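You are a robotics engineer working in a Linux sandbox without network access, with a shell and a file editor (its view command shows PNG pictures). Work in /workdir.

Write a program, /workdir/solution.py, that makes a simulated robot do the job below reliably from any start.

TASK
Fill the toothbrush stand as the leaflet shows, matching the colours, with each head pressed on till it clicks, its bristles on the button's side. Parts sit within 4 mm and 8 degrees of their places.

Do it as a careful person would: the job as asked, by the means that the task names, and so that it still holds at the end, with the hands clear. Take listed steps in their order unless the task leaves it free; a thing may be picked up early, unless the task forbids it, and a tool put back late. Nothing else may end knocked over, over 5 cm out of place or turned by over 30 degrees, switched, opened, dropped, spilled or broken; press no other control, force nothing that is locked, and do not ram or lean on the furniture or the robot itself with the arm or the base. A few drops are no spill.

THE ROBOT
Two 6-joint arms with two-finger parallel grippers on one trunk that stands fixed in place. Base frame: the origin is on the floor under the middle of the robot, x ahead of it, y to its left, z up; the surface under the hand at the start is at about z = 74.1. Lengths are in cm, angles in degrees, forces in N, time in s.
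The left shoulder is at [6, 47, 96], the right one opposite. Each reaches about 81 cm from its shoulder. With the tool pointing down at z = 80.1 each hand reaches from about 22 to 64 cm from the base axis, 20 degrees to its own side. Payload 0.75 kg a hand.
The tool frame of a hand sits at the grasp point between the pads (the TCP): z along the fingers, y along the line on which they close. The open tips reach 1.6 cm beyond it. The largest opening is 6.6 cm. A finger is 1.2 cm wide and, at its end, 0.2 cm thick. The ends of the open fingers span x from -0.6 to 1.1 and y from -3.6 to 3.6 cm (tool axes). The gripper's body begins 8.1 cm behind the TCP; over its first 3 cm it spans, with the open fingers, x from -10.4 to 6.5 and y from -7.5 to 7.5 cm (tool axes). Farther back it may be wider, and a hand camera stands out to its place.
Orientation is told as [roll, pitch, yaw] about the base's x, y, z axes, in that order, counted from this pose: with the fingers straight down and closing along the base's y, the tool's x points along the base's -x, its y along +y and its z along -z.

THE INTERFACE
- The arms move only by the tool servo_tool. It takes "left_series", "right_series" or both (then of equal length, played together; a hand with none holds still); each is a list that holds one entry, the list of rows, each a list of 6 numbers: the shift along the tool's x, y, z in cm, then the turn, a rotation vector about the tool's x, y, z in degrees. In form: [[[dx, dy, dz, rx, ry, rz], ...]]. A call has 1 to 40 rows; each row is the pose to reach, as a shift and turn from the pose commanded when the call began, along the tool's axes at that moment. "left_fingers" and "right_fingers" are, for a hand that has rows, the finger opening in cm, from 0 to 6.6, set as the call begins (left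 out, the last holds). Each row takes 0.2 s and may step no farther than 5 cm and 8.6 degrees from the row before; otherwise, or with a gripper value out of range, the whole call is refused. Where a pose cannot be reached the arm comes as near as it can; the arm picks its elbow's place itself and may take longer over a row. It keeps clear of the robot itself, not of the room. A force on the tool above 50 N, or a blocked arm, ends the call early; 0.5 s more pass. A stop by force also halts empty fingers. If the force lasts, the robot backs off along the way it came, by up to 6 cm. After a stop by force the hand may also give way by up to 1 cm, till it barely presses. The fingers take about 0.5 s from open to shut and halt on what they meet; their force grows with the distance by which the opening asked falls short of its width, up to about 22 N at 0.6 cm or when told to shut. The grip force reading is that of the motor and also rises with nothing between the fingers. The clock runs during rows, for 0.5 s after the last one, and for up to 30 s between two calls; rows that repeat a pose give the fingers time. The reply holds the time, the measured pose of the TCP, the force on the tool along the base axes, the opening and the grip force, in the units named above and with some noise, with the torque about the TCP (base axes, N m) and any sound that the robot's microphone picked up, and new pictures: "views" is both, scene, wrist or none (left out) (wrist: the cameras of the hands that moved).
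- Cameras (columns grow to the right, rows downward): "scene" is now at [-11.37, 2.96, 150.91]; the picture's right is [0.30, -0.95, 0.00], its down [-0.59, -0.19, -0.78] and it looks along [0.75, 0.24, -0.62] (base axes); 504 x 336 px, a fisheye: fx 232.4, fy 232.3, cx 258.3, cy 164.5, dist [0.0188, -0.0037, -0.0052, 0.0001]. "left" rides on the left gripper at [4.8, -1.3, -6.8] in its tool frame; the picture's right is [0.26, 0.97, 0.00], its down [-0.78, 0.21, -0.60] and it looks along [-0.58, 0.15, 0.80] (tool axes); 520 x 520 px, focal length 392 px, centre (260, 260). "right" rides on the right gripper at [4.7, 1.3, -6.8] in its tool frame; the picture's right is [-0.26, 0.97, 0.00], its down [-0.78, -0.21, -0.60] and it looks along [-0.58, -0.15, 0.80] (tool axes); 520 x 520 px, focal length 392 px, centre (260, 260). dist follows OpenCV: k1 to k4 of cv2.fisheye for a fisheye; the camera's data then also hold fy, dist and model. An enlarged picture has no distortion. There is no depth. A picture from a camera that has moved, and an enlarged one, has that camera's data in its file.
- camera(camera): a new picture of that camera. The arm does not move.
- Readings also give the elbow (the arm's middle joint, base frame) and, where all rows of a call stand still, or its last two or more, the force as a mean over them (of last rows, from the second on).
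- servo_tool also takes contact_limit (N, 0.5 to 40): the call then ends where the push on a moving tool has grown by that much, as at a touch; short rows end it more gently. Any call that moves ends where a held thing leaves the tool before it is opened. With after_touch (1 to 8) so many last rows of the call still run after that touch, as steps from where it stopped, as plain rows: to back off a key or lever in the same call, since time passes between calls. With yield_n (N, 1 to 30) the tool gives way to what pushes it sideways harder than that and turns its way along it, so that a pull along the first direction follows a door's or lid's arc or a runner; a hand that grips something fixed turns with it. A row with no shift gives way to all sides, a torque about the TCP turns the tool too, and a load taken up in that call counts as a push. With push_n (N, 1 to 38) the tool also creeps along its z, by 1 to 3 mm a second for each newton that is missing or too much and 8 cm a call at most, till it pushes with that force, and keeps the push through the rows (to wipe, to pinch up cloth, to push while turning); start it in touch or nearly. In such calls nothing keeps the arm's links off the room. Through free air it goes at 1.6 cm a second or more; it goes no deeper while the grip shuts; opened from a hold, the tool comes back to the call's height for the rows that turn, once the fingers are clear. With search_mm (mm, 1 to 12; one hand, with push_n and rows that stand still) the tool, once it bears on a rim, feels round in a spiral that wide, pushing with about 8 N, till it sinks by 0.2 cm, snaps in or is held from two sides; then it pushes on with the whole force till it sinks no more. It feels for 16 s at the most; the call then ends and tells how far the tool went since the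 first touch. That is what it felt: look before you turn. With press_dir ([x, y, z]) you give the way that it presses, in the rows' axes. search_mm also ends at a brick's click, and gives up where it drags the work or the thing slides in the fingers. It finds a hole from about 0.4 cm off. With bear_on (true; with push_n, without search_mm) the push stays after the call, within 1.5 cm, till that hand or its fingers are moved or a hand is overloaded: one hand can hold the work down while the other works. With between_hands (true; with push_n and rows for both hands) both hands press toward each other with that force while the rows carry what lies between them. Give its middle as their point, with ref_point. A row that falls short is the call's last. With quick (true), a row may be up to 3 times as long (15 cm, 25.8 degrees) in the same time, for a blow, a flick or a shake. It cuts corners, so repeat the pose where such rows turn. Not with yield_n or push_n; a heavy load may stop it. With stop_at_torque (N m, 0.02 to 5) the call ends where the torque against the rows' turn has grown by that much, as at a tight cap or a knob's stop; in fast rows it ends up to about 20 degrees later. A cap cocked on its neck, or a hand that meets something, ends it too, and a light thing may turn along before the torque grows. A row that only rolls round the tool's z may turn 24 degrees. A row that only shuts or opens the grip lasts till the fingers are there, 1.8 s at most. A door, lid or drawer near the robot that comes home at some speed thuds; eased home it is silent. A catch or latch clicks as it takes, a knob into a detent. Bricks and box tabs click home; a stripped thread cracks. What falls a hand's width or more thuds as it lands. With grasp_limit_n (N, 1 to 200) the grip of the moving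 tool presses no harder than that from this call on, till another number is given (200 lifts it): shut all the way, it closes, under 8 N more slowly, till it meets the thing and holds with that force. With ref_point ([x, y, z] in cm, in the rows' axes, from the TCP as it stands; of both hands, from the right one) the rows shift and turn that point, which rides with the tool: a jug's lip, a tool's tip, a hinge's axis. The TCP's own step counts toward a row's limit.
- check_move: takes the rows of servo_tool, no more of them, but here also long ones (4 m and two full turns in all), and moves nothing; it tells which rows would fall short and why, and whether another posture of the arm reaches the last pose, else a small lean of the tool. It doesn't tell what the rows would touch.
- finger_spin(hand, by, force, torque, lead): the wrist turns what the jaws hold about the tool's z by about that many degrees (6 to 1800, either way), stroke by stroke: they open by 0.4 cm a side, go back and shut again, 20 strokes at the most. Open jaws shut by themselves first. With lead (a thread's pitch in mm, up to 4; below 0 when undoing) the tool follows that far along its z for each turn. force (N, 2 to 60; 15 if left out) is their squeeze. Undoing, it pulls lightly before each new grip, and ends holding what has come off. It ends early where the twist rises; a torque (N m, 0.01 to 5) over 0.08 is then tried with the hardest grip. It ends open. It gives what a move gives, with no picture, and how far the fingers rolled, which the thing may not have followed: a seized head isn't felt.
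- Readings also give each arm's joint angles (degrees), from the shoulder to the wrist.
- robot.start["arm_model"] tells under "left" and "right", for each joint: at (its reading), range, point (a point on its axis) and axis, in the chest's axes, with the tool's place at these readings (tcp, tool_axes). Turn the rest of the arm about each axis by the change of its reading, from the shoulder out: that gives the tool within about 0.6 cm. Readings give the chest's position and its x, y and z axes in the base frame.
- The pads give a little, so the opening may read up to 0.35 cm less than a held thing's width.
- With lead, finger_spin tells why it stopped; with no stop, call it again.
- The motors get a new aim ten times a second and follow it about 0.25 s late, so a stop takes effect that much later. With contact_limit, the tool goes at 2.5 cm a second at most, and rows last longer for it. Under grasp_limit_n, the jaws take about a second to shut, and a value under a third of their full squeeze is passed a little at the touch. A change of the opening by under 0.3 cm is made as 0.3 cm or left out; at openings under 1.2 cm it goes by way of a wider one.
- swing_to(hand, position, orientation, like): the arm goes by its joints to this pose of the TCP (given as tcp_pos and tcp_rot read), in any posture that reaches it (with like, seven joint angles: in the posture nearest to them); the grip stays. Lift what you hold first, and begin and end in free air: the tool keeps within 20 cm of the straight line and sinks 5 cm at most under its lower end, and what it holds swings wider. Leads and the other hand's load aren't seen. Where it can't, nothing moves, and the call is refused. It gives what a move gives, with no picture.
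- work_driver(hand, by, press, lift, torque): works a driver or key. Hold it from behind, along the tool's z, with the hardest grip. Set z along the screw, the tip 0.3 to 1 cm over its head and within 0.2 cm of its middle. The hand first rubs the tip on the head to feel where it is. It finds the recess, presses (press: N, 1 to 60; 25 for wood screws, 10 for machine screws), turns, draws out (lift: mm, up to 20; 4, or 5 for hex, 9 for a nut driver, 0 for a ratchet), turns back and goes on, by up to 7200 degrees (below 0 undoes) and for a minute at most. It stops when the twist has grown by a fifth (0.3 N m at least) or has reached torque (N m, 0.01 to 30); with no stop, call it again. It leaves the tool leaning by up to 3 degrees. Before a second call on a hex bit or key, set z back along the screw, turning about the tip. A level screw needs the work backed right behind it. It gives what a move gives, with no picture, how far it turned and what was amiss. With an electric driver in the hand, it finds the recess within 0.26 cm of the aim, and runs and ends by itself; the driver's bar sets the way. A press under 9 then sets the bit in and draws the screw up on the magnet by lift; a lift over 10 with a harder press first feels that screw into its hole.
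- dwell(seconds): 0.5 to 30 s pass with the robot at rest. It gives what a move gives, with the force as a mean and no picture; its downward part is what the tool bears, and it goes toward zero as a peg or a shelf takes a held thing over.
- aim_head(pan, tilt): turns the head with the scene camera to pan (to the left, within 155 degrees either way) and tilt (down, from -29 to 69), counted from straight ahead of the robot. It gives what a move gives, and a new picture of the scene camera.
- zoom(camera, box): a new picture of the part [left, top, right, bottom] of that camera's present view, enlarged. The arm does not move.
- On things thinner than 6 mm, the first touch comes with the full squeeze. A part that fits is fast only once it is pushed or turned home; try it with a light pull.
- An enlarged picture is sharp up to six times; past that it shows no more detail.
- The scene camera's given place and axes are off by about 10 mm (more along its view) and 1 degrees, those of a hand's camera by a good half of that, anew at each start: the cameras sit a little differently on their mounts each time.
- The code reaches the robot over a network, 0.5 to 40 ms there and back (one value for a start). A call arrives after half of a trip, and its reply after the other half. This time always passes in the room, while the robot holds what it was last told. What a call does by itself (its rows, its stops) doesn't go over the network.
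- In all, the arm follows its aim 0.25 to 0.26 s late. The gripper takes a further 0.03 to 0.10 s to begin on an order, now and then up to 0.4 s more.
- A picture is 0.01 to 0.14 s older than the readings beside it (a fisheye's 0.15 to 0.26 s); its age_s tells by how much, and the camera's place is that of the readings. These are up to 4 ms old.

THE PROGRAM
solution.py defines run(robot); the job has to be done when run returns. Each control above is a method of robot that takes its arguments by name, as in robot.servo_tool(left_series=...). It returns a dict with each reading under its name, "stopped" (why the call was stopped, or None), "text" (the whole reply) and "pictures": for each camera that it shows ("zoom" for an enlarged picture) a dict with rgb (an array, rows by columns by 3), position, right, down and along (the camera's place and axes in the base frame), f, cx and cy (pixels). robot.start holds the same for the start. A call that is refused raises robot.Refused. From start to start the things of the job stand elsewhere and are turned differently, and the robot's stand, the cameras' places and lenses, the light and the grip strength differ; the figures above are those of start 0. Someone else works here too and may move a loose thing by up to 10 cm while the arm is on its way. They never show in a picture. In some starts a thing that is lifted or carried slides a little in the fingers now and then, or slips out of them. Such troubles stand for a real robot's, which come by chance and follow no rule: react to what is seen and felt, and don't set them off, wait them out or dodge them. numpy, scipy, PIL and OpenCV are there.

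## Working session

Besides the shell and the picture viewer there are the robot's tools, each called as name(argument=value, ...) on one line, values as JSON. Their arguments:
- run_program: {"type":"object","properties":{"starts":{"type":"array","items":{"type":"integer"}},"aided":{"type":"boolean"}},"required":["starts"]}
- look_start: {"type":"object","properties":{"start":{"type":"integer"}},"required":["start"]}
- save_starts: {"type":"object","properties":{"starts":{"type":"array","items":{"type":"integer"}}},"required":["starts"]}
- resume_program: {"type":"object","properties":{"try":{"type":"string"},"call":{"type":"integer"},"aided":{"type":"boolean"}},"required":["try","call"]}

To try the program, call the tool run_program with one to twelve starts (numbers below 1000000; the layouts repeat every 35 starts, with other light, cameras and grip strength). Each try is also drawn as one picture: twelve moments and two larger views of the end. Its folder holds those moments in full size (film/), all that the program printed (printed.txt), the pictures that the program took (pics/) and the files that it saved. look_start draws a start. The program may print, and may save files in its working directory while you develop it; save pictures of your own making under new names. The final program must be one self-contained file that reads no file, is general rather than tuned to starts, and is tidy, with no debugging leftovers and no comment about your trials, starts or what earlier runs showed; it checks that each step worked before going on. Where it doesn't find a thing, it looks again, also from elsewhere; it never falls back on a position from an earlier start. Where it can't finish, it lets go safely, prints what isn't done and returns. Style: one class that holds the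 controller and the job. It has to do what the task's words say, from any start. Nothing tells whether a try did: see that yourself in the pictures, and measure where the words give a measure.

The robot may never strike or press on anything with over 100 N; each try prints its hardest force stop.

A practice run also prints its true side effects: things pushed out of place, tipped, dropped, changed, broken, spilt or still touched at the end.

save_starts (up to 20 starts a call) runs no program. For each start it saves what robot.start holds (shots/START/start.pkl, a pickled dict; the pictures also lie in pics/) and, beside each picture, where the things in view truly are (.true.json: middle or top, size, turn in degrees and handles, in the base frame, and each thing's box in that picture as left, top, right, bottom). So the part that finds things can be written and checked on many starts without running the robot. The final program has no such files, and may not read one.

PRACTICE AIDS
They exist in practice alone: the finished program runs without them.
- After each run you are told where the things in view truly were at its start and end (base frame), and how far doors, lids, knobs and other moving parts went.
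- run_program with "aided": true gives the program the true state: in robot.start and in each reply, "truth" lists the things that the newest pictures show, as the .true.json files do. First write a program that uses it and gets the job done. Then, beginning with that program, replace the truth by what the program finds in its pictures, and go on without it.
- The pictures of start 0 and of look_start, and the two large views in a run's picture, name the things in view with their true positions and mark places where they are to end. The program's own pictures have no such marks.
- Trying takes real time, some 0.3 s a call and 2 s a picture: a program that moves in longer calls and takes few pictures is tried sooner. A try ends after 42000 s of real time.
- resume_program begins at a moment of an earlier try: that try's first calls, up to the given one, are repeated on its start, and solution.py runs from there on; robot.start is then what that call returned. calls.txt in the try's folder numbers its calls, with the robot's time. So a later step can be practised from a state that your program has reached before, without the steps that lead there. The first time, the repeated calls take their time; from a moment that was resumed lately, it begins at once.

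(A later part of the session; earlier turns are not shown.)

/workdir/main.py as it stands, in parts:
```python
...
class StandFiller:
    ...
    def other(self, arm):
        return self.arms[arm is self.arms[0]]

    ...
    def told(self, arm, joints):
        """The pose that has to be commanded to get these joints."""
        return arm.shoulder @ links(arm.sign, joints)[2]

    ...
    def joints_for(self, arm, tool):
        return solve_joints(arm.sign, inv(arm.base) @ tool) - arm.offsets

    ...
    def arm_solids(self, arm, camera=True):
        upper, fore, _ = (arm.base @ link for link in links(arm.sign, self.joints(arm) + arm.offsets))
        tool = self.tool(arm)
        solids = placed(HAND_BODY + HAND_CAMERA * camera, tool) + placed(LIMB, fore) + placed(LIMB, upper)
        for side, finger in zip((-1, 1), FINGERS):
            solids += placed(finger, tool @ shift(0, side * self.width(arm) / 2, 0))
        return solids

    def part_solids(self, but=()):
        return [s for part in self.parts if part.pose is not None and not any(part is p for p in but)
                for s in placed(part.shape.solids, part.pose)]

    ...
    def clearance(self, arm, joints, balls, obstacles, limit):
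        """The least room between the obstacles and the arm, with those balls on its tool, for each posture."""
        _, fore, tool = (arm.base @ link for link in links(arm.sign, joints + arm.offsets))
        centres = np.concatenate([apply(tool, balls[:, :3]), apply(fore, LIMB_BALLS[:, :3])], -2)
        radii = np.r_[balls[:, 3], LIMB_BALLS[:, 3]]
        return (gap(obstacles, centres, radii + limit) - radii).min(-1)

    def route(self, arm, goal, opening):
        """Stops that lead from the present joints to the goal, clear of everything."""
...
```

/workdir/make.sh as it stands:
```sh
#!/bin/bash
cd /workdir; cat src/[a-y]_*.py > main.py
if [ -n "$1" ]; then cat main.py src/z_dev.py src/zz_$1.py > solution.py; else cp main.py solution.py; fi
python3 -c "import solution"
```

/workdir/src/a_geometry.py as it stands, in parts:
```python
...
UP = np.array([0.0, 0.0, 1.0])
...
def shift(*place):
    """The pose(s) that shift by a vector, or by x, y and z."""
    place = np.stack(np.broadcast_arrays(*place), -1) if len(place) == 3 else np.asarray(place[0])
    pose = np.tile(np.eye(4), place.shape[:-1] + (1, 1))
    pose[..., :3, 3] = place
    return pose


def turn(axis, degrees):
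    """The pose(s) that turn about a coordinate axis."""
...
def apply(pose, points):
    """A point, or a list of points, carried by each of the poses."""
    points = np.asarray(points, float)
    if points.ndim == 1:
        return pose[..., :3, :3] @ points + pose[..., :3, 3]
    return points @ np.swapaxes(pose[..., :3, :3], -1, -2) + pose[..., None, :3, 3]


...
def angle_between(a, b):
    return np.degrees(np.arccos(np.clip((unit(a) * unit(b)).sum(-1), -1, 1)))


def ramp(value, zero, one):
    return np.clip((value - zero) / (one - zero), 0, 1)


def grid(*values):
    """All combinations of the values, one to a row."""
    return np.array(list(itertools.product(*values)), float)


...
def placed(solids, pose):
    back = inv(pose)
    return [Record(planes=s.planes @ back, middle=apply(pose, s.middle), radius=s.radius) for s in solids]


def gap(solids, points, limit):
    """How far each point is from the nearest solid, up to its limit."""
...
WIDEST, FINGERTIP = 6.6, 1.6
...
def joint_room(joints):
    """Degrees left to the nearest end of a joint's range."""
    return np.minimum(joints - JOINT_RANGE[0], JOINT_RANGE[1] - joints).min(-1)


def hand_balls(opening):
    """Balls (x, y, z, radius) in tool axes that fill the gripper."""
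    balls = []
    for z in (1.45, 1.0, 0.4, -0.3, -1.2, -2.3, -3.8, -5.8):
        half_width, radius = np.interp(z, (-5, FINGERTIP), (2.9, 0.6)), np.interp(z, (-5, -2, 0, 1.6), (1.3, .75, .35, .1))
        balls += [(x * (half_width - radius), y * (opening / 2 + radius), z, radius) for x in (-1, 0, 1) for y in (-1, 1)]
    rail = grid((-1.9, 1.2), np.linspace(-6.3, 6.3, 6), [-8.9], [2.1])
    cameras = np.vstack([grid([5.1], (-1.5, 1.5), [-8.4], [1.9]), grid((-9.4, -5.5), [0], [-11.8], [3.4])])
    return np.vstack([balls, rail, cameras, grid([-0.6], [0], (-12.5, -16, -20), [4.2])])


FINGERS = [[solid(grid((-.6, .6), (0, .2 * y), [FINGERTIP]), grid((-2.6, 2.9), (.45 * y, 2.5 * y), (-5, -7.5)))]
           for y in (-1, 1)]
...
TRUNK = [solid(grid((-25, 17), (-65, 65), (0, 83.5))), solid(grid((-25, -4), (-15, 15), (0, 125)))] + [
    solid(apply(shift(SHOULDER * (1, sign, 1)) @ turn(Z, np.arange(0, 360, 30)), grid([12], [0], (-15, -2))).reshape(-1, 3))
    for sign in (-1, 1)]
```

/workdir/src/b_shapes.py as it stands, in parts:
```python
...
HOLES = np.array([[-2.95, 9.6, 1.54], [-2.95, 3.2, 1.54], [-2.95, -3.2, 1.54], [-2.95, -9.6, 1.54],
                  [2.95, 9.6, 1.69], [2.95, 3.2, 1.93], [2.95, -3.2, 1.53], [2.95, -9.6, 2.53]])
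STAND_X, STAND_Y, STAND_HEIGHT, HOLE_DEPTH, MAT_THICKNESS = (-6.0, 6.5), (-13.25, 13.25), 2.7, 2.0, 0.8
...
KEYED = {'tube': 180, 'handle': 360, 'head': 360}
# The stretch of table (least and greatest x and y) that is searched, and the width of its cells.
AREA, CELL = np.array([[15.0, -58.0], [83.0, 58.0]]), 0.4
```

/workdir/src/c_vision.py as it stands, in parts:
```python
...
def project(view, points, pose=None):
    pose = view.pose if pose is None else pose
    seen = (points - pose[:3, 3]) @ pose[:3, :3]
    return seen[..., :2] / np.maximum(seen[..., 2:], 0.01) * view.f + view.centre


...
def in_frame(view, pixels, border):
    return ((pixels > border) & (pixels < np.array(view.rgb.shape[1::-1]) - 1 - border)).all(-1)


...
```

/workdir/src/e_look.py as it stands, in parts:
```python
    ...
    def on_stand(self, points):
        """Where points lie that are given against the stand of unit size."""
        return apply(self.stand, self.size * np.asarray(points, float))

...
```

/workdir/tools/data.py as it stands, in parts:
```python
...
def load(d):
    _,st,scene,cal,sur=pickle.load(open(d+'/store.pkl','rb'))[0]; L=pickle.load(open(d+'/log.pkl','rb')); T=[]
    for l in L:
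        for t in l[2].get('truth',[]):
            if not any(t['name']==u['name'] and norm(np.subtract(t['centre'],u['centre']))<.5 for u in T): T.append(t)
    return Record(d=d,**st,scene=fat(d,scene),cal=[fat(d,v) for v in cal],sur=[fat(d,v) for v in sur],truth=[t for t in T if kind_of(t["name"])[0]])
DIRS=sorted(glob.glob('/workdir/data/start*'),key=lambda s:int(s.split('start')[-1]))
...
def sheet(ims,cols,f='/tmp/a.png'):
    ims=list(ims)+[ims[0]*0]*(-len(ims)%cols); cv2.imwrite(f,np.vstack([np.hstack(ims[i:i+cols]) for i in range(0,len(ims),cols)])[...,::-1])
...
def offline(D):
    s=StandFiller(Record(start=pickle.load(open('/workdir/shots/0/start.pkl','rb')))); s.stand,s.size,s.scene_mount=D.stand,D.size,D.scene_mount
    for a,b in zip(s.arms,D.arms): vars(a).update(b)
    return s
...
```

View /workdir/start0/pics/000_scene.png

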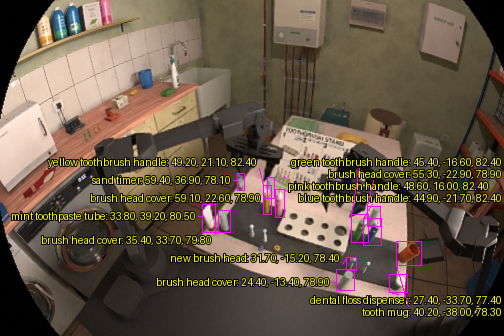

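```bash
cd /workdir; ls exp runs pics data/start0 | head -100; ls /tmp/*.png; cat start0/pics/000_scene.json; ls shots/0 shots/0/pics
```

```text
data/start0:
log.pkl
pano7.png
parts.pkl
pics
store.pkl

exp:
base.py
c0.py
cal1.py
cal2.py
cal3.py
cal4.py
vis.py

pics:

runs:
003_start0
004_start0
004_start1
004_start2
005_start0
005_start1
005_start18
005_start6
006_start0
006_start6
007_start0
008_start0
009_start0
010_start0
011_start0
012_start0
012_start6
013_start1
013_start10
013_start11
013_start2
013_start3
013_start4
013_start5
013_start7
013_start8
013_start9
/tmp/a.png
/tmp/det_0.png
/tmp/det_1.png
/tmp/det_10.png
/tmp/det_11.png
/tmp/det_2.png
/tmp/det_3.png
/tmp/det_4.png
/tmp/det_5.png
/tmp/det_6.png
/tmp/det_7.png
/tmp/det_8.png
/tmp/det_9.png
/tmp/m.png
/tmp/m2.png
{"position": [-11.37, 2.96, 150.91], "right": [0.3036, -0.9528, 0.0], "down": [-0.5929, -0.1889, -0.7828], "along": [0.7458, 0.2376, -0.6223], "f": 232.4, "cx": 258.3, "cy": 164.5, "fy": 232.3, "dist": [0.0188, -0.0037, -0.0052, 0.0001], "model": "fisheye", "age_s": 0.217}shots/0:
pics
start.pkl

shots/0/pics:
000_left.json
000_left.png
000_left.true.json
000_right.json
000_right.png
000_right.true.json
000_scene.json
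000_scene.png
000_scene.true.json
```

View /tmp/det_0.png

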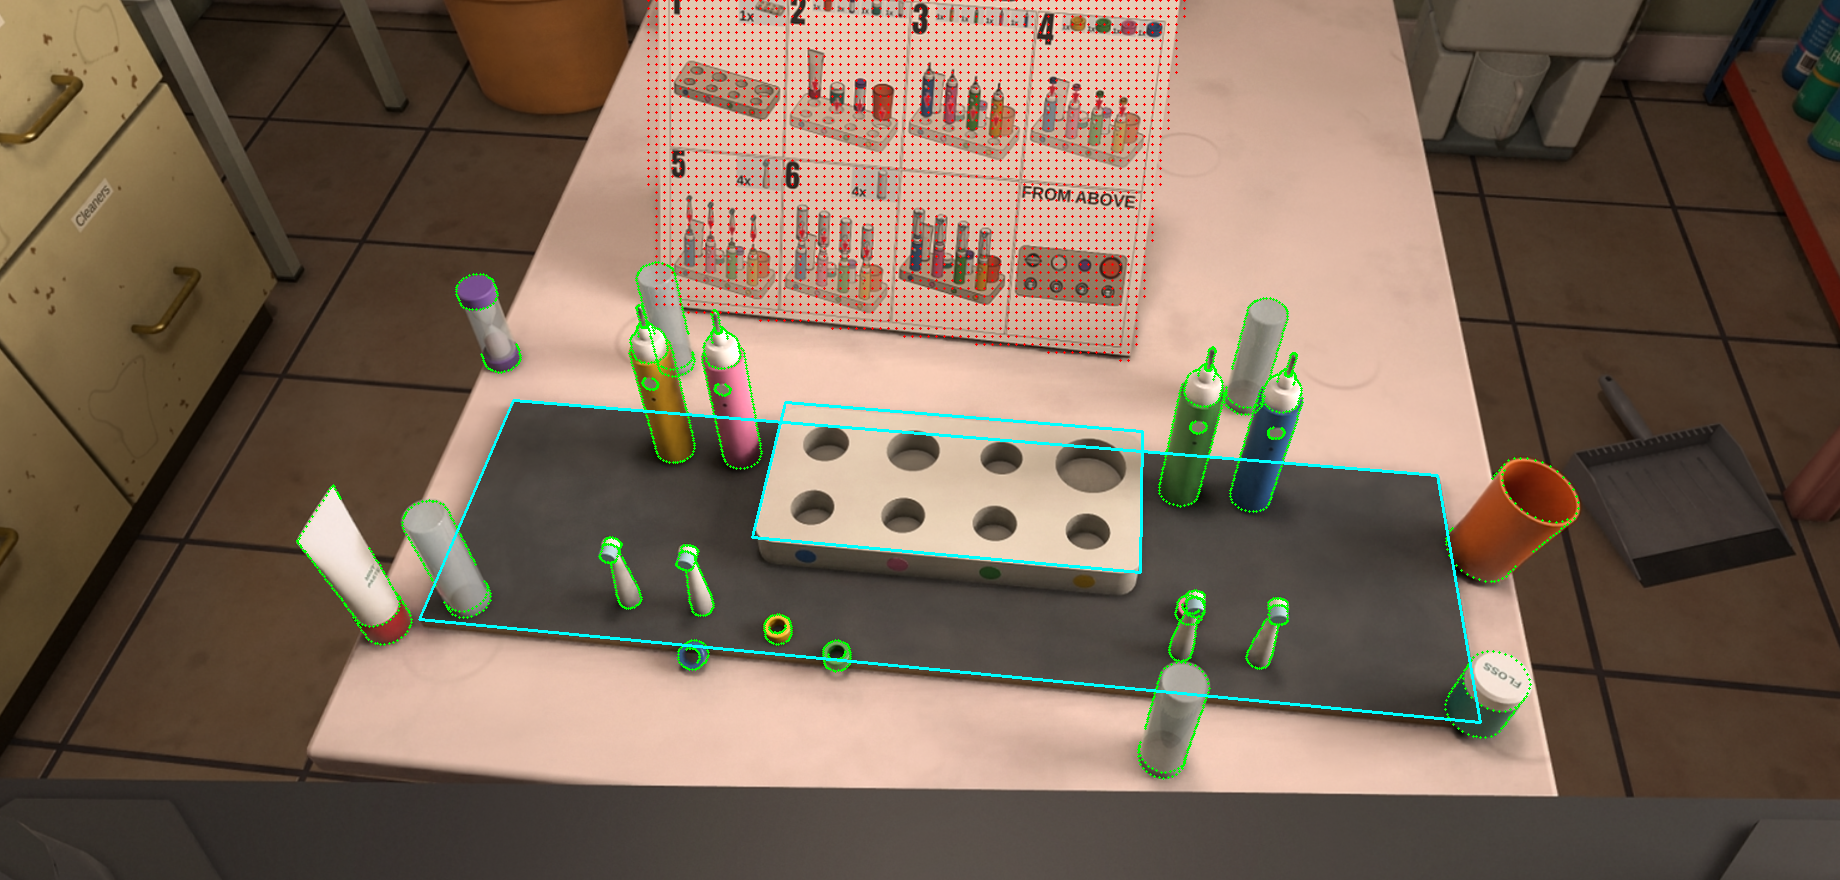

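```bash
cd /workdir && cat shots/0/pics/000_scene.true.json | head -c 3000; echo; python3 -c "
import pickle
s=pickle.load(open('shots/0/start.pkl','rb'))
print({k:v for k,v in s.items() if k not in('pictures','text')})"
```

```text
{"time_s": 0.0, "things": [{"name": "blue toothbrush handle", "centre": [44.9, -21.7, 82.4], "size": [2.9, 2.9, 14.9], "yaw": -96.0, "tilt": 0, "foot_top_z": [74.9, 89.9], "box": [363, 218, 381, 245]}, {"name": "brush head cover", "centre": [35.4, 33.7, 79.8], "size": [2.9, 2.8, 9.7], "yaw": 146.0, "tilt": 0, "foot_top_z": [74.9, 84.6], "box": [218, 210, 230, 232]}, {"name": "pink toothbrush handle", "centre": [48.6, 16.0, 82.4], "size": [2.9, 2.9, 14.9], "yaw": -96.0, "tilt": 0, "foot_top_z": [74.9, 89.9], "box": [275, 189, 284, 217]}, {"name": "pink marker ring", "centre": [34.8, -16.2, 75.4], "size": [1.8, 1.8, 0.9], "yaw": 46.0, "tilt": 0, "foot_top_z": [74.9, 75.8]}, {"name": "brush head cover", "centre": [55.3, -22.9, 78.9], "size": [2.9, 2.8, 9.7], "yaw": -6.0, "tilt": 0, "foot_top_z": [74.1, 83.8], "box": [367, 206, 380, 226]}, {"name": "green toothbrush handle", "centre": [45.4, -16.6, 82.4], "size": [2.9, 2.9, 14.9], "yaw": -96.0, "tilt": 0, "foot_top_z": [74.9, 89.9], "box": [351, 214, 368, 242]}, {"name": "brush head cover", "centre": [59.1, 22.6, 78.9], "size": [2.9, 2.8, 9.7], "yaw": -144.0, "tilt": 0, "foot_top_z": [74.1, 83.8], "box": [267, 177, 274, 198]}, {"name": "yellow toothbrush handle", "centre": [49.2, 21.1, 82.4], "size": [2.9, 2.9, 14.9], "yaw": -96.0, "tilt": 0, "foot_top_z": [74.9, 89.9], "box": [263, 185, 271, 214]}, {"name": "brush head cover", "centre": [24.4, -13.4, 78.9], "size": [2.9, 2.8, 9.7], "yaw": -162.0, "tilt": 0, "foot_top_z": [74.1, 83.8], "box": [336, 269, 354, 290]}, {"name": "mint toothpaste tube",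 "centre": [33.8, 39.2, 80.5], "size": [4.4, 3.2, 12.9], "yaw": -11.0, "tilt": 0, "foot_top_z": [74.1, 87.0], "box": [202, 204, 215, 232]}, {"name": "dental floss dispenser", "centre": [27.4, -33.7, 77.4], "size": [3.7, 3.7, 4.8], "yaw": 51.0, "tilt": 0, "foot_top_z": [74.9, 79.8], "box": [389, 274, 407, 292]}, {"name": "sand timer", "centre": [59.4, 36.9, 78.1], "size": [2.9, 2.9, 8.1], "yaw": 92.0, "tilt": 0, "foot_top_z": [74.1, 82.2], "box": [237, 173, 244, 190]}, {"name": "tooth mug", "centre": [40.2, -38.0, 78.3], "size": [5.5, 5.5, 7.6], "yaw": -31.0, "tilt": 12, "foot_top_z": [73.8, 82.7], "box": [396, 241, 421, 265]}, {"name": "new brush head", "centre": [34.9, 17.4, 78.4], "size": [1.5, 1.7, 6.8], "yaw": -96.0, "tilt": 0, "foot_top_z": [74.9, 81.8]}, {"name": "new brush head", "centre": [35.5, 22.5, 78.4], "size": [1.5, 1.7, 6.8], "yaw": -96.0, "tilt": 0, "foot_top_z": [74.9, 81.8]}, {"name": "new brush head", "centre": [31.7, -15.2, 78.4], "size": [1.5, 1.7, 6.8], "yaw": -96.0, "tilt": 0, "foot_top_z": [74.9, 81.8], "box": [346, 257, 356, 270]}]}
{'stopped': None, 'time_s': 0.0, 'left_tcp_pos': [35.78, 21.52, 106.22], 'left_tcp_rot': [0.6, 0.7, -0.1], 'left_force': [-0.2, -0.1, -0.2], 'left_wrist_torque': [-0.01, -0.03, -0.01], 'left_width': 6.59, 'left_gripper_force': 0.1, 'left_joint angles': [40.5, 6.9, 0.0, 80.9, 0.0, 93.1, 40.4], 'left_elbow': [13.2, 40.8, 125.1], 'right_tcp_pos': [34.81, -5.42, 100.86], 'right_tcp_rot': [-0.8, 0.5, 0.3], 'right_force': [0.0, 0.0, -0.8], 'right_wrist_torque': [-0.03, -0.02, 0.02], 'right_width': 6.59, 'right_gripper_force': 0.1, 'right_joint angles': [55.3, 32.3, 0.0, 52.7, 0.0, 96.1, 55.0], 'right_elbow': [18.0, -29.69, 118.19], 'chest position': [0.01, -0.01, 96.0], 'chest axes': [[1.0, 0.0002, 0.0], [-0.0002, 1.0, 0.0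], [0.0, 0.0, 1.0]], 'head pan, tilt': [17.7, 38.5], 'arm_model': {'left': {'at': [40.52, 6.93, 0.0, 80.94, 0.0, 93.08, 40.4], 'range': [[-175.0, 175.0], [-104.0, 70.0], [0.0, 0.0], [2.0, 178.0], [-175.0, 175.0], [-105.0, 126.0], [-175.0, 175.0]], 'point': [[6.0, 47.0, -4.8], [6.0, 47.0, 0.0], [6.0, 47.0, 0.0], [13.24, 40.81, 29.06], [28.44, 27.82, 29.81], [36.03, 21.33, 30.18], [35.9, 21.44, 19.71]], 'axis': [[0.0, 0.0, -1.0], [0.6497, 0.7602, 0.0], [0.0, 0.0, 0.0], [0.6497, 0.7602, 0.0], [-0.7597, 0.6493, -0.0373], [0.6497, 0.7602, 0.0], [0.0125, -0.0106, 0.9999]], 'slides': [False, False, False, False, False, False, False], 'tcp': [35.79, 21.54, 10.21], 'tool_axes': [[-0.9999, 0.0013, 0.0117], [0.0014, 0.9999, 0.0106], [-0.0117, 0.0106, -0.9999]]}, 'right': {'at': [55.27, 32.26, 0.0, 52.67, 0.02, 96.06, 54.97], 'range': [[-175.0, 175.0], [-104.0, 70.0], [0.0, 0.0], [2.0, 178.0], [-175.0, 175.0], [-105.0, 126.0], [-175.0, 175.0]], 'point': [[6.0, -47.0, -4.81], [6.0, -47.0, 0.0], [6.0, -47.0, 0.0], [17.99, -29.7, 22.19], [29.34, -13.33, 23.96], [35.01, -5.14, 24.85], [34.91, -5.29, 14.37]], 'axis': [[0.0, 0.0, 1.0], [-0.8219, 0.5697, 0.0], [0.0, 0.0, 0.0], [-0.8219, 0.5697, 0.0], [0.5675, 0.8186, 0.0885], [-0.8219, 0.5697, 0.0003], [-0.01, -0.014, -0.9999]], 'slides': [False, False, False, False, False, False, False], 'tcp': [34.82, -5.42, 4.87], 'tool_axes': [[-0.9999, -0.0044, 0.0093], [-0.0045, 0.9999, -0.0139], [-0.0092, -0.014, -0.9999]]}}}
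```

```bash
cd /workdir && python3 - <<'E'
import re
p='src/b_shapes.py'; s=open(p).read()
s=s.replace('''# The stretch of table''','''# How each kind is gripped: the opening to come with, the least and greatest width between the pads, and,
# best first, pairs of the fingertips' height on the part and how far beyond the TCP its axis lies.
GRIPS = {'tube': (5.0, (2.2, 3.8), [(2.9, 0.5), (2.4, 0.8)]),
         'floss': (5.0, (3.2, 3.9), [(2.45, 0.5), (2.9, 0.8)]),
         'timer': (4.2, (2.2, 3.1), [(3.6, 0.4), (4.4, 0.8), (6.0, 0.7)]),
         'mug': (7.2, (4.4, 5.7), [(4.4, 0.3), (5.6, 0.7)]),
         'handle': (4.2, (2.4, 3.1), [(5.4, 0.4), (8.2, 0.4), (5.2, 0.8)]),
         'ring': (2.9, (1.3, 2.0), [(0.13, 1.25)]),
         'head': (2.8, (0.7, 1.7), [(1.3, 0.6), (2.2, 0.8), (2.0, 1.4)]),
         'cover': (4.3, (2.3, 3.1), [(4.2, 0.4), (5.4, 0.8), (7.2, 0.6)])}
TILTS, HEADINGS = np.arange(0, 81, 10.0), np.arange(0, 360, 15.0)
# For what goes onto a handle: the height of its seat there, and of the top that it has to pass.
SEATS = {'ring': (12.0, 14.8), 'head': (12.98, 14.8), 'cover': (10.6, 19.8)}
# The stretch of table''')
open(p,'w').write(s)
E
cat > src/g_plan.py <<'E'

    # ------------------------------------------------------------------------ planning

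    def seated(self, hole, kind=None):
        """The parts, of that kind if one is given, that sit in or over a hole."""
        return [p for p in self.parts if p.done and p.hole == hole and kind in (None, p.kind)]

    def seat(self, kind, hole):
        """Where a kind of part belongs at a hole, and how far it has to be let down to get there."""
        if kind in SEATS:
            height, top = self.size * np.array(SEATS[kind])
            return Record(pose=self.seated(hole, 'handle')[0].pose @ shift(0, 0, height), depth=top - height, hole=hole)
        pose = self.stand @ shift(self.size * np.r_[HOLES[hole, :2], -HOLE_DEPTH])
        return Record(pose=pose, depth=self.size * HOLE_DEPTH, hole=hole)

    def free_spots(self, part):
        """Places on the mat where a part can be stood for a while."""
        border = part.shape.radius / self.size + 1
        points = self.on_stand(grid(*(np.arange(low + border, high - border) for low, high in self.mat.T), [-STAND_HEIGHT]))
        room = gap(self.screens + self.part_solids([part]), points + [[0.5 * UP], [2 * UP]], 9).min(0) - part.shape.radius
        spots = []
        while room.max() > 1.3 and len(spots) < 24:
            best = points[room.argmax()]
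            spots.append(Record(pose=shift(best - self.stand[:3, 3]) @ self.stand, depth=0.0, hole=None))
            room[norm(points - best, axis=1) < 5.5] = 0
        return spots

    def opening_for(self, part):
        return min(self.size * GRIPS[part.kind][0], WIDEST)

    def grips(self, part):
        """Poses of the tool against a part, by style, tilt and heading, and what speaks against each."""
        styles = np.array(GRIPS[part.kind][2])
        rank, tilt, heading = np.meshgrid(np.arange(len(styles)), TILTS, HEADINGS, indexing='ij')
        tips, depth, slant = self.size * styles[rank, 0], styles[rank, 1], np.radians(tilt)
        height = tips + (FINGERTIP - depth) * np.cos(slant) + 0.6 * np.sin(slant)
        poses = shift(0, 0, height) @ turn(Z, heading) @ turn(Y, 180 - tilt) @ shift(0, 0, -depth)
        body = hand_balls(0)[FINGER_BALLS:]
        room = (gap(part.shape.solids, apply(poses, body[:, :3]), body[:, 3] + 1) - body[:, 3]).min(-1)
        on_button = (part.kind == 'handle') & (np.abs(np.sin(np.radians(heading))) > 0.75) & ((rank == 1) | (tilt < 30))
        return poses, np.where((room < 0.3) | on_button, np.inf, 0.3 * rank + ((tilt - 35) / 50) ** 2)

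    def way_out(self, part, grip):
        """How far the tool has to back off from a grip for its fingers to be clear of the part."""
        tip, way = apply(grip, FINGERTIP * UP), -grip[..., :3, 2]
        by_top = (part.shape.height + 0.6 - tip[..., Z]) / np.maximum(way[..., Z], 0.01)
        by_side = (part.shape.radius + 0.6 + norm(tip[..., :2], axis=-1)) / np.maximum(norm(way[..., :2], axis=-1), 0.01)
        return np.minimum(by_top, by_side) + 1.5

    def effort(self, arm, part, place, grips):
        """How awkward it is to take or leave a part at a place with each grip; infinite where it can't be done."""
        tools = (place.pose @ grips).reshape(-1, 4, 4)
        back = self.way_out(part, grips).ravel()
        path = [tools @ shift(0, 0, -share * back) for share in (0, 0.5, 1)]
        path += [shift(share * (place.depth + LIFT) * UP) @ tools for share in (0.5, 1)]
        joints = self.joints_for(arm, np.stack(path, 1))
        slack, effort = joint_room(joints).min(1), np.full(len(tools), np.inf)
        joints, reached = joints[slack > 0], slack > 0
        if reached.any():
            balls, beneath = hand_balls(self.opening_for(part)), [p for p in self.seated(place.hole) if p is not part]
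            firm = self.ground + self.screens[:1] + [s for p in beneath for s in placed(p.shape.solids, p.pose)]
            loose = TRUNK + self.screens[1:] + self.arm_solids(self.other(arm)) + self.part_solids([part, *beneath])
            room = np.min([self.clearance(arm, joints, balls, loose, 2.0),
                           self.clearance(arm, joints, balls[FINGER_BALLS:], firm, 2.0),
                           8 * self.clearance(arm, joints, balls[:FINGER_BALLS], firm, 0.25)], (0, 2))
            cramp = 1.5 * ramp(slack[reached], 16, 0) ** 2 + 0.5 * ((joints[:, 0, [3, 5]] / 100) ** 2).sum(1)
            effort[reached] = np.where(room > 0.25, cramp + 4 * ramp(room, 1.8, 0.25) ** 3, np.inf)
        return effort.reshape(grips.shape[:-2])

    def plan(self, part, seat=None, away_from=None):
        """The first move on the easiest way of a part to its seat, or else to a spot away from some points.

        Gives the arm, its grip, the cost of the whole way and the places where the part may be set
        down, each with the cost that is left from there for each heading of the part.
        """
        grips, drawback = self.grips(part)
        places = self.free_spots(part)
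        for place in places:
            aside = away_from is not None and norm(away_from - place.pose[:3, 3], axis=1).min() > 12
            place.left = np.full(len(HEADINGS), 0.0 if aside else np.inf)
        if seat:
            seat.left = np.where(HEADINGS % KEYED.get(part.kind, 15) == 0, 0, np.inf)
            places.append(seat)
        if not places:
            return Record(cost=np.inf)
        efforts = np.array([[self.effort(arm, part, place, grips) for arm in self.arms] for place in places])
        efforts = np.stack([np.roll(efforts, -n, -1) for n in range(len(HEADINGS))], 1).reshape(len(places), len(HEADINGS), -1)
        drawback, left = np.tile(drawback.ravel(), 2), np.array([place.left for place in places])
        on_mat = np.array([place.hole is None for place in places])
        for _ in range(4):
            in_hand = drawback + (efforts + left[..., None]).min((0, 1))
            left[on_mat] = np.minimum(left, REGRIP + (efforts + in_hand).min(2))[on_mat]
        for place, costs in zip(places, left):
            place.left = costs
        here = Record(pose=part.pose, depth=0.0, hole=None)
        total = in_hand + np.ravel([self.effort(arm, part, here, grips) for arm in self.arms])
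        arm, *index = np.unravel_index(total.argmin(), (2, *grips.shape[:3]))
        return Record(cost=total.min(), part=part, arm=self.arms[arm], grip=grips[tuple(index)], places=places)

    def destination(self, arm, places):
        """The best of the places for the part as it now lies in the fingers, turned to its best heading."""
        grips = turn(Z, HEADINGS) @ inv(arm.hold)
        costs = np.array([place.left + self.effort(arm, arm.load, place, grips) for place in places])
        if not np.isfinite(costs.min()):
            raise RuntimeError(f'no place within reach for the {arm.load.name}')
        n, heading = np.unravel_index(costs.argmin(), costs.shape)
        return Record(pose=places[n].pose @ turn(Z, HEADINGS[heading]), depth=places[n].depth, hole=places[n].hole)
E
python3 - <<'E'
p='/workdir/src/a_geometry.py'; s=open(p).read()
s=s.replace('''FINGERS = [[solid''','''FINGER_BALLS = 48
FINGERS = [[solid''').replace('''that fill the gripper."""''','''that fill the gripper, those of the fingers first."""''')
open(p,'w').write(s)
p='/workdir/src/b_shapes.py'; s=open(p).read()
s=s.replace('''# For what goes onto''','''# How far a part is moved straight up or down over a place, and what setting it down on the way costs.
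LIFT, REGRIP = 3.0, 3.0
# For what goes onto''')
open(p,'w').write(s)
E
./make.sh
cat > tools/plan.py <<'E'
import sys; sys.path.insert(0,'/workdir/tools')
from data import *
from multiprocessing import Pool
def setq(s,a,q,w=6.6):
    T=s.told(a,q); R=T[:3,:3]@turn(Y,180)[:3,:3].T
    s.readings[a.name+'_tcp_pos']=T[:3,3]; s.readings[a.name+'_tcp_rot']=Rotation.from_matrix(R).as_euler('xyz',degrees=True); s.readings[a.name+'_joint angles']=np.insert(q,2,0); s.readings[a.name+'_width']=w; a.command=T
def world(d):
    _,st,*_=pickle.load(open(d+'/store.pkl','rb'))[0]; s=offline(Record(**st))
    s.parts,s.screens,s.ground,s.mat,s.mat_top,s.table_top=pickle.load(open(d+'/parts.pkl','rb'))
    for a in s.arms: setq(s,a,a.rest)
    return s
def one(d):
    s=world(d); out=[]; t0=time.time()
    for kind,holes in [('floss',[5]),('timer',[6]),('mug',[7]),('tube',[4])]+[(k,[1,2,0,3]) for k in ('handle','ring','head','cover')]:
        for hole in holes:
            txt='%s%d:'%(kind[:2],hole)
            for hop in range(4):
                seat=s.seat(kind,hole); c=[p for p in s.parts if p.kind==kind and not p.done and p.hole in(None,hole)]
                pl=min((s.plan(p,s.seat(kind,hole)) for p in c),key=lambda p:p.cost)
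                if not np.isfinite(pl.cost):
                    txt+='NONE!!'; p=c[0]; p.pose,p.done,p.hole=seat.pose,True,hole; break
                a,p=pl.arm,pl.part; op=s.opening_for(p); back=shift(0,0,-s.way_out(p,pl.grip))
                def go(T,w):
                    q=s.joints_for(a,T) if T.ndim==2 else T
                    try: n=len(s.route(a,q,w))
                    except RuntimeError: n='X!!'
                    setq(s,a,q,w); return str(n)
                r=go(p.pose@pl.grip@back,op); w=np.mean(GRIPS[kind][1]); setq(s,a,s.joints_for(a,shift(LIFT*UP)@p.pose@pl.grip),w)
                a.load,a.hold=p,inv(pl.grip); de=s.destination(a,pl.places)
                r+=go(shift((de.depth+LIFT)*UP)@de.pose@pl.grip,w); p.pose=de.pose; a.load=None; setq(s,a,s.joints_for(a,p.pose@pl.grip@back),op); r+=go(a.rest,op)
                txt+='%s%.0f/%.1f%s '%(a.name[0],angle_between(-pl.grip[:3,2],UP),pl.cost,'('+r+')' if 'X' in r else '')
                if de.hole is not None: p.done,p.hole=True,hole; break
            out.append(txt)
    return '%s %.0fs %s'%(d[-7:],time.time()-t0,''.join(out))
if __name__=='__main__':
    for r in Pool(2).imap(one,[d for d in DIRS if len(sys.argv)<2 or d.split('start')[-1] in sys.argv[1:]]): print(r,flush=True)
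E
export OMP_NUM_THREADS=1 OPENBLAS_NUM_THREADS=1; time python3 tools/plan.py 0 1
```

```text
/start0 33s fl5:r30/1.2 ti6:l30/0.3 mu7:r10/0.9 tu4:l40/2.2 ha1:l0/3.2 ha2:r0/2.6 ha0:r20/3.7 l30/0.2 ha3:l30/1.6 ri1:r40/1.5 ri2:r20/0.1 ri0:l40/2.3 ri3:r30/0.3 he1:l10/0.3 he2:r10/0.3 he0:l10/0.5 he3:r10/0.7 co1:l20/0.3 co2:r20/0.4 co0:l30/0.1 co3:l50/2.4 
/start1 29s fl5:r10/0.3 ti6:r20/0.1 mu7:r10/0.8 tu4:l40/3.0 ha1:l50/5.1 ha2:r0/2.5 ha0:r20/0.8 ha3:l30/3.6 r20/0.5 ri1:r20/0.3 ri2:r30/0.5 ri0:r40/1.3 ri3:r10/0.3 he1:r30/0.1 he2:r30/0.4 he0:r10/1.1 he3:r0/0.8 co1:r10/0.7 co2:r30/1.0 co0:l30/0.1 co3:NONE!!
real	0m33.214s
user	1m1.123s
sys	0m0.435s
```

```bash
cd /workdir && export OMP_NUM_THREADS=1 OPENBLAS_NUM_THREADS=1; time python3 tools/plan.py 2 3 4 5 6 7 8 9 10 11
```

```text
/start2 31s fl5:r30/0.8 ti6:r50/3.8 mu7:r0/1.4 tu4:l40/2.7 ha1:l40/5.0 ha2:r0/2.7 ha0:r30/0.7 ha3:l30/3.7 r20/0.4 ri1:NONE!!ri2:r30/1.1 ri0:l30/0.5 ri3:r0/3.7 he1:r30/0.1 he2:r40/0.5 he0:r20/2.8 he3:r0/0.6 co1:r20/0.7 co2:r10/0.3 co0:r40/1.8 co3:r30/2.1 
/start3 32s fl5:r20/0.5 ti6:r20/0.2 mu7:r10/0.6 tu4:l40/3.2 ha1:r40/2.5 ha2:r20/2.0 ha0:r30/0.7 ha3:l30/3.8 r20/0.5 ri1:l30/1.0 ri2:r20/0.5 ri0:l20/0.3 ri3:r10/0.7 he1:r30/0.1 he2:r30/0.1 he0:r10/0.4 he3:r10/0.3 co1:r20/0.2 co2:r10/0.4 co0:l30/0.8 co3:r10/0.5 
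/start4 30s fl5:r20/1.2 ti6:l50/2.3 mu7:r10/0.8 tu4:NONE!!ha1:l40/3.4 ha2:r0/2.8 ha0:r30/2.0 ha3:l30/3.7 r20/0.6 ri1:NONE!!ri2:r40/3.7 ri0:l20/0.8 ri3:r50/4.2 he1:l20/0.4 he2:r10/0.3 he0:l20/0.2 he3:r10/0.5 co1:r30/0.5 co2:r10/0.3 co0:l30/0.1 co3:r30/1.6 
/start5 30s fl5:r20/0.3 ti6:l50/3.9 mu7:r10/1.2 tu4:l40/9.5 l40/1.8 ha1:l40/3.0 ha2:r0/2.7 ha0:r20/1.1 ha3:l30/3.8 r20/0.6 ri1:l40/1.1 ri2:r30/1.3 ri0:l20/0.1 ri3:r20/1.0 he1:r30/0.6 he2:r0/0.6 he0:l20/0.3 he3:r10/2.2 co1:r20/0.7 co2:r0/0.5 co0:l30/0.2 co3:NONE!!
/start6 31s fl5:r70/10.3 r10/3.6 l20/0.1 ti6:l20/0.3 mu7:r40/1.8 tu4:l30/2.7 ha1:l30/1.7 ha2:r40/2.2 ha0:r30/3.8 l20/0.4 ha3:l20/1.6 ri1:r40/3.2 ri2:l20/1.1 ri0:l10/0.3 ri3:r30/0.2 he1:l10/0.5 he2:l10/0.6 he0:r20/4.7 l20/0.3 he3:r20/0.2 co1:l20/0.2 co2:l20/0.5 co0:l10/0.3 co3:NONE!!
/start7 30s fl5:r10/0.4 ti6:r20/0.3 mu7:r10/0.8 tu4:r30/3.1 ha1:r40/4.4 ha2:r0/2.6 ha0:r0/0.8 ha3:r30/2.2 ri1:r50/3.6 ri2:r30/1.1 ri0:r30/0.8 ri3:r20/0.2 he1:r30/0.2 he2:r30/0.1 he0:r0/1.7 he3:r0/2.4 co1:r10/0.3 co2:r0/0.7 co0:l40/0.2 co3:r30/0.2 
/start8 34s fl5:r30/1.1 ti6:l40/1.5 mu7:r40/2.1 tu4:l40/1.8 ha1:l40/3.7 ha2:r30/3.0 ha0:r20/3.9 l20/0.4 ha3:l40/3.9 ri1:r30/0.9 ri2:l20/3.9 ri0:r50/3.2 ri3:l40/0.9 he1:l10/1.1 he2:r10/0.3 he0:l0/1.7 he3:r20/0.5 co1:l20/0.4 co2:r20/1.0 co0:l10/0.3 co3:r50/1.9 
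/start9 31s fl5:r50/3.1 ti6:l20/1.2 mu7:r30/2.3 tu4:l30/2.7 ha1:l0/2.0 ha2:r40/2.3 ha0:r30/3.6 l20/0.5 ha3:l40/2.9 ri1:l30/0.9 ri2:l30/0.9 ri0:l10/1.2 ri3:r30/0.1 he1:l10/0.4 he2:l20/1.4 he0:l40/2.3 he3:r20/0.8 co1:l10/0.3 co2:l30/1.1 co0:l40/1.9 co3:NONE!!
start10 34s fl5:r20/5.5 ti6:NONE!!mu7:r0/0.8 tu4:l30/1.3 ha1:l30/1.7 ha2:r0/2.1 ha0:r30/2.0 ha3:l30/3.9 r20/0.5 ri1:r20/0.4 ri2:l30/1.2 ri0:r30/0.5 ri3:r10/1.6 he1:l20/0.5 he2:r10/0.3 he0:l10/0.4 he3:r10/0.4 co1:r30/0.5 co2:r10/0.3 co0:l20/0.1 co3:r20/0.1 
start11 31s fl5:r10/3.4 l20/0.1 ti6:l20/0.4 mu7:r40/2.3 tu4:l30/6.3 ha1:l10/1.7 ha2:r40/2.0 ha0:r30/3.3 l20/0.2 ha3:l20/2.2 ri1:l20/2.4 ri2:r30/0.6 ri0:l20/0.9 ri3:r20/1.3 he1:l10/0.4 he2:l10/0.6 he0:l30/1.5 he3:r20/0.1 co1:l20/0.2 co2:l20/0.6 co0:l10/0.5 co3:NONE!!
real	2m37.777s
user	5m10.381s
sys	0m1.817s
```

```bash
cd /workdir && python3 -c "
import cv2,numpy as np
ims=[cv2.resize(cv2.imread('/tmp/det_%d.png'%i)[120:820,200:1700],(750,350),interpolation=cv2.INTER_AREA) for i in (1,2,3,4,5,6,7,8)]
cv2.imwrite('/tmp/a.png',np.vstack([np.hstack(ims[i:i+2]) for i in range(0,8,2)]))"
```

```text
(no output)
```

View /tmp/a.png

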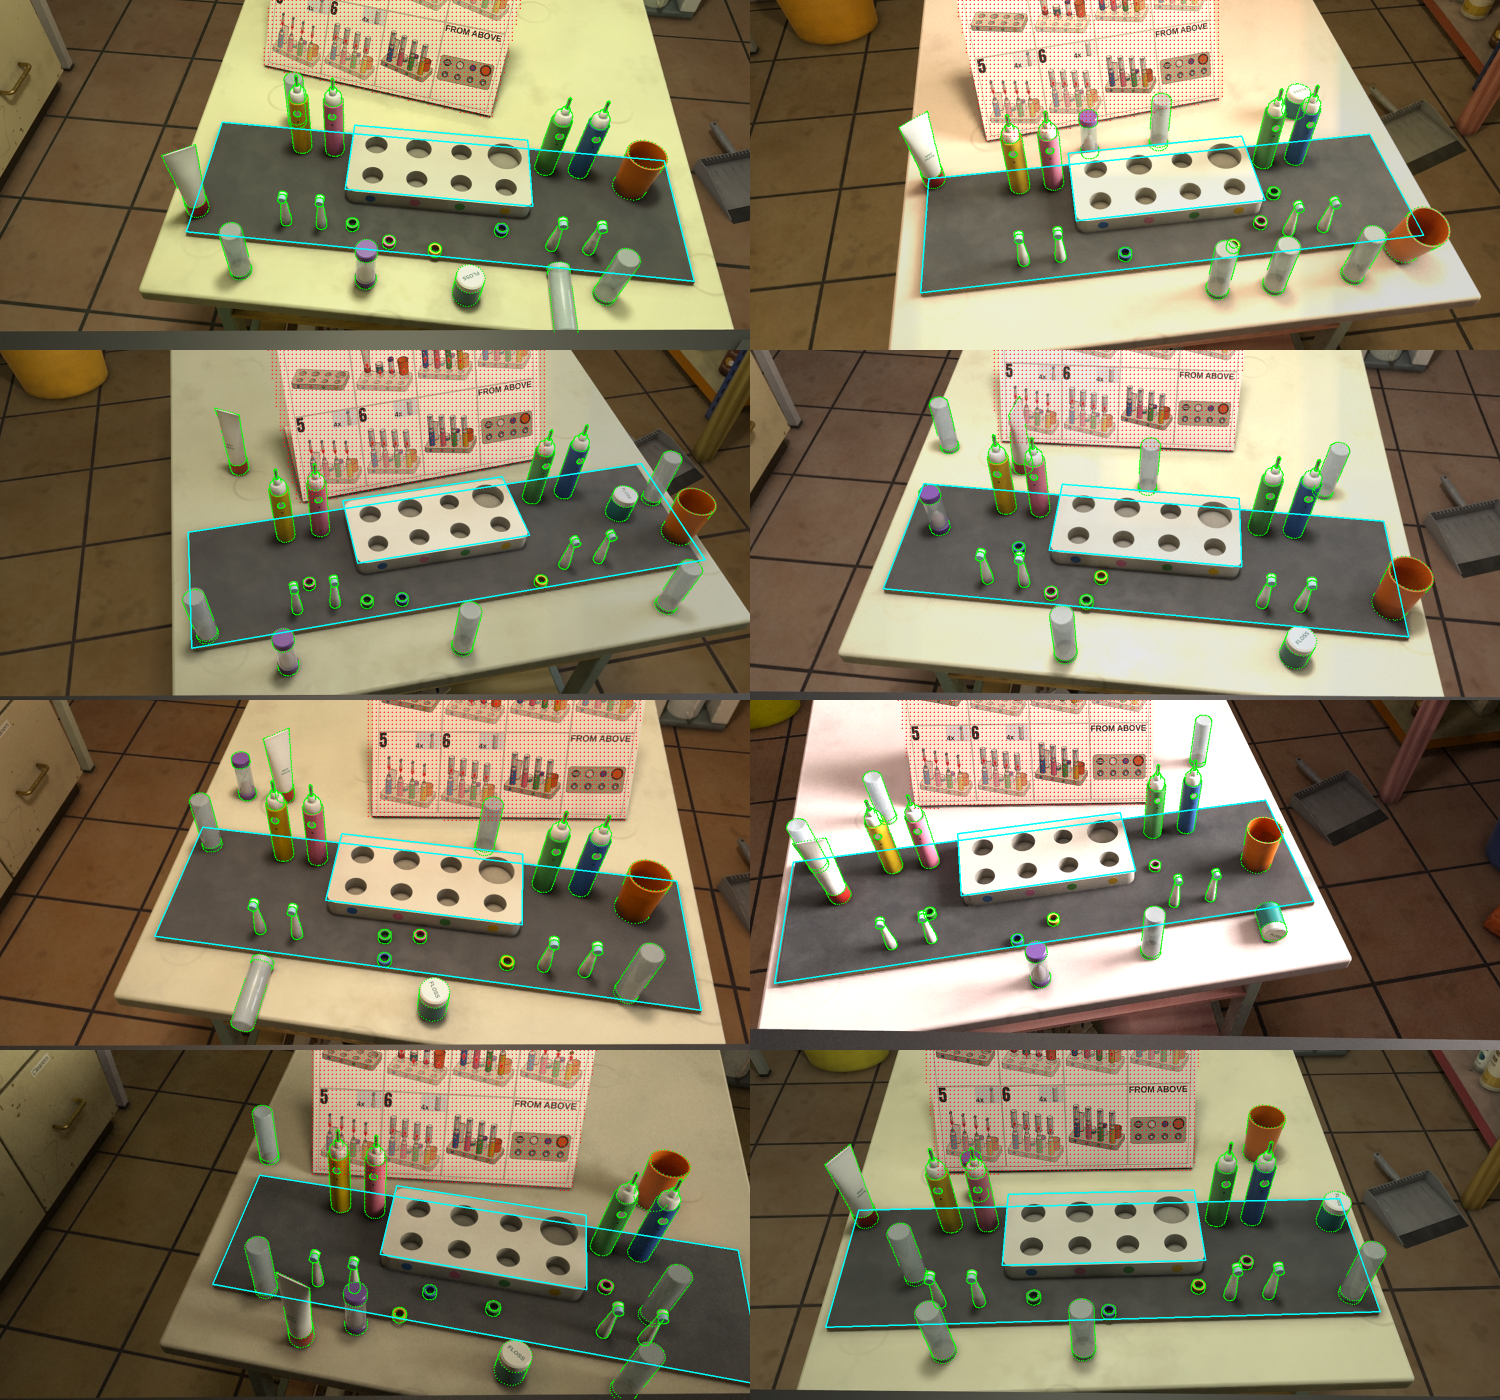

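```bash
cd /workdir && ls runs/013_start1 runs/013_start1/film | head -40; ls -la runs/013_start1/*.png
```

```text
runs/013_start1:
calls.txt
dev.txt
film
film.png
log.pkl
pano7.png
pics
printed.txt
solution.py
store.pkl

runs/013_start1/film:
00_0s.png
01_13s.png
02_25s.png
03_41s.png
04_54s.png
05_74s.png
06_80s.png
07_91s.png
08_107s.png
09_129s.png
10_148s.png
11_158s.png
-rw-r--r-- 1 agent agent 1546818 Jan  1  1970 runs/013_start1/film.png
-rw-r--r-- 1 agent agent 1780221 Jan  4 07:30 runs/013_start1/pano7.png
```

View /workdir/runs/013_start1/film.png

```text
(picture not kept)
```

```bash
cd /workdir && export OMP_NUM_THREADS=1 OPENBLAS_NUM_THREADS=1; cat > /tmp/t.py <<'E'
import sys; sys.path.insert(0,'/workdir/tools')
from data import *
ims=[]
for d in DIRS[:8]:
    D=load(d)
    for v in D.cal+D.sur:
        P=grid([17],np.arange(-50,50,1.),[83.5]); u=project(v,P); n=in_frame(v,u,5).sum()
        if n>30:
            im=np.clip(v.rgb*1.5,0,255).astype(np.uint8)
            for q in u[in_frame(v,u,5)]: cv2.circle(im,tuple(q.astype(int)),1,(255,0,0),-1)
            cv2.putText(im,str(v.pose[:3,3].round()),(5,500),0,.6,(255,255,0)); ims.append((n,im))
ims.sort(key=lambda a:-a[0]); print(len(ims)); sheet([i for _,i in ims[:6]],3)
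E
python3 /tmp/t.py
```

```text
55
```

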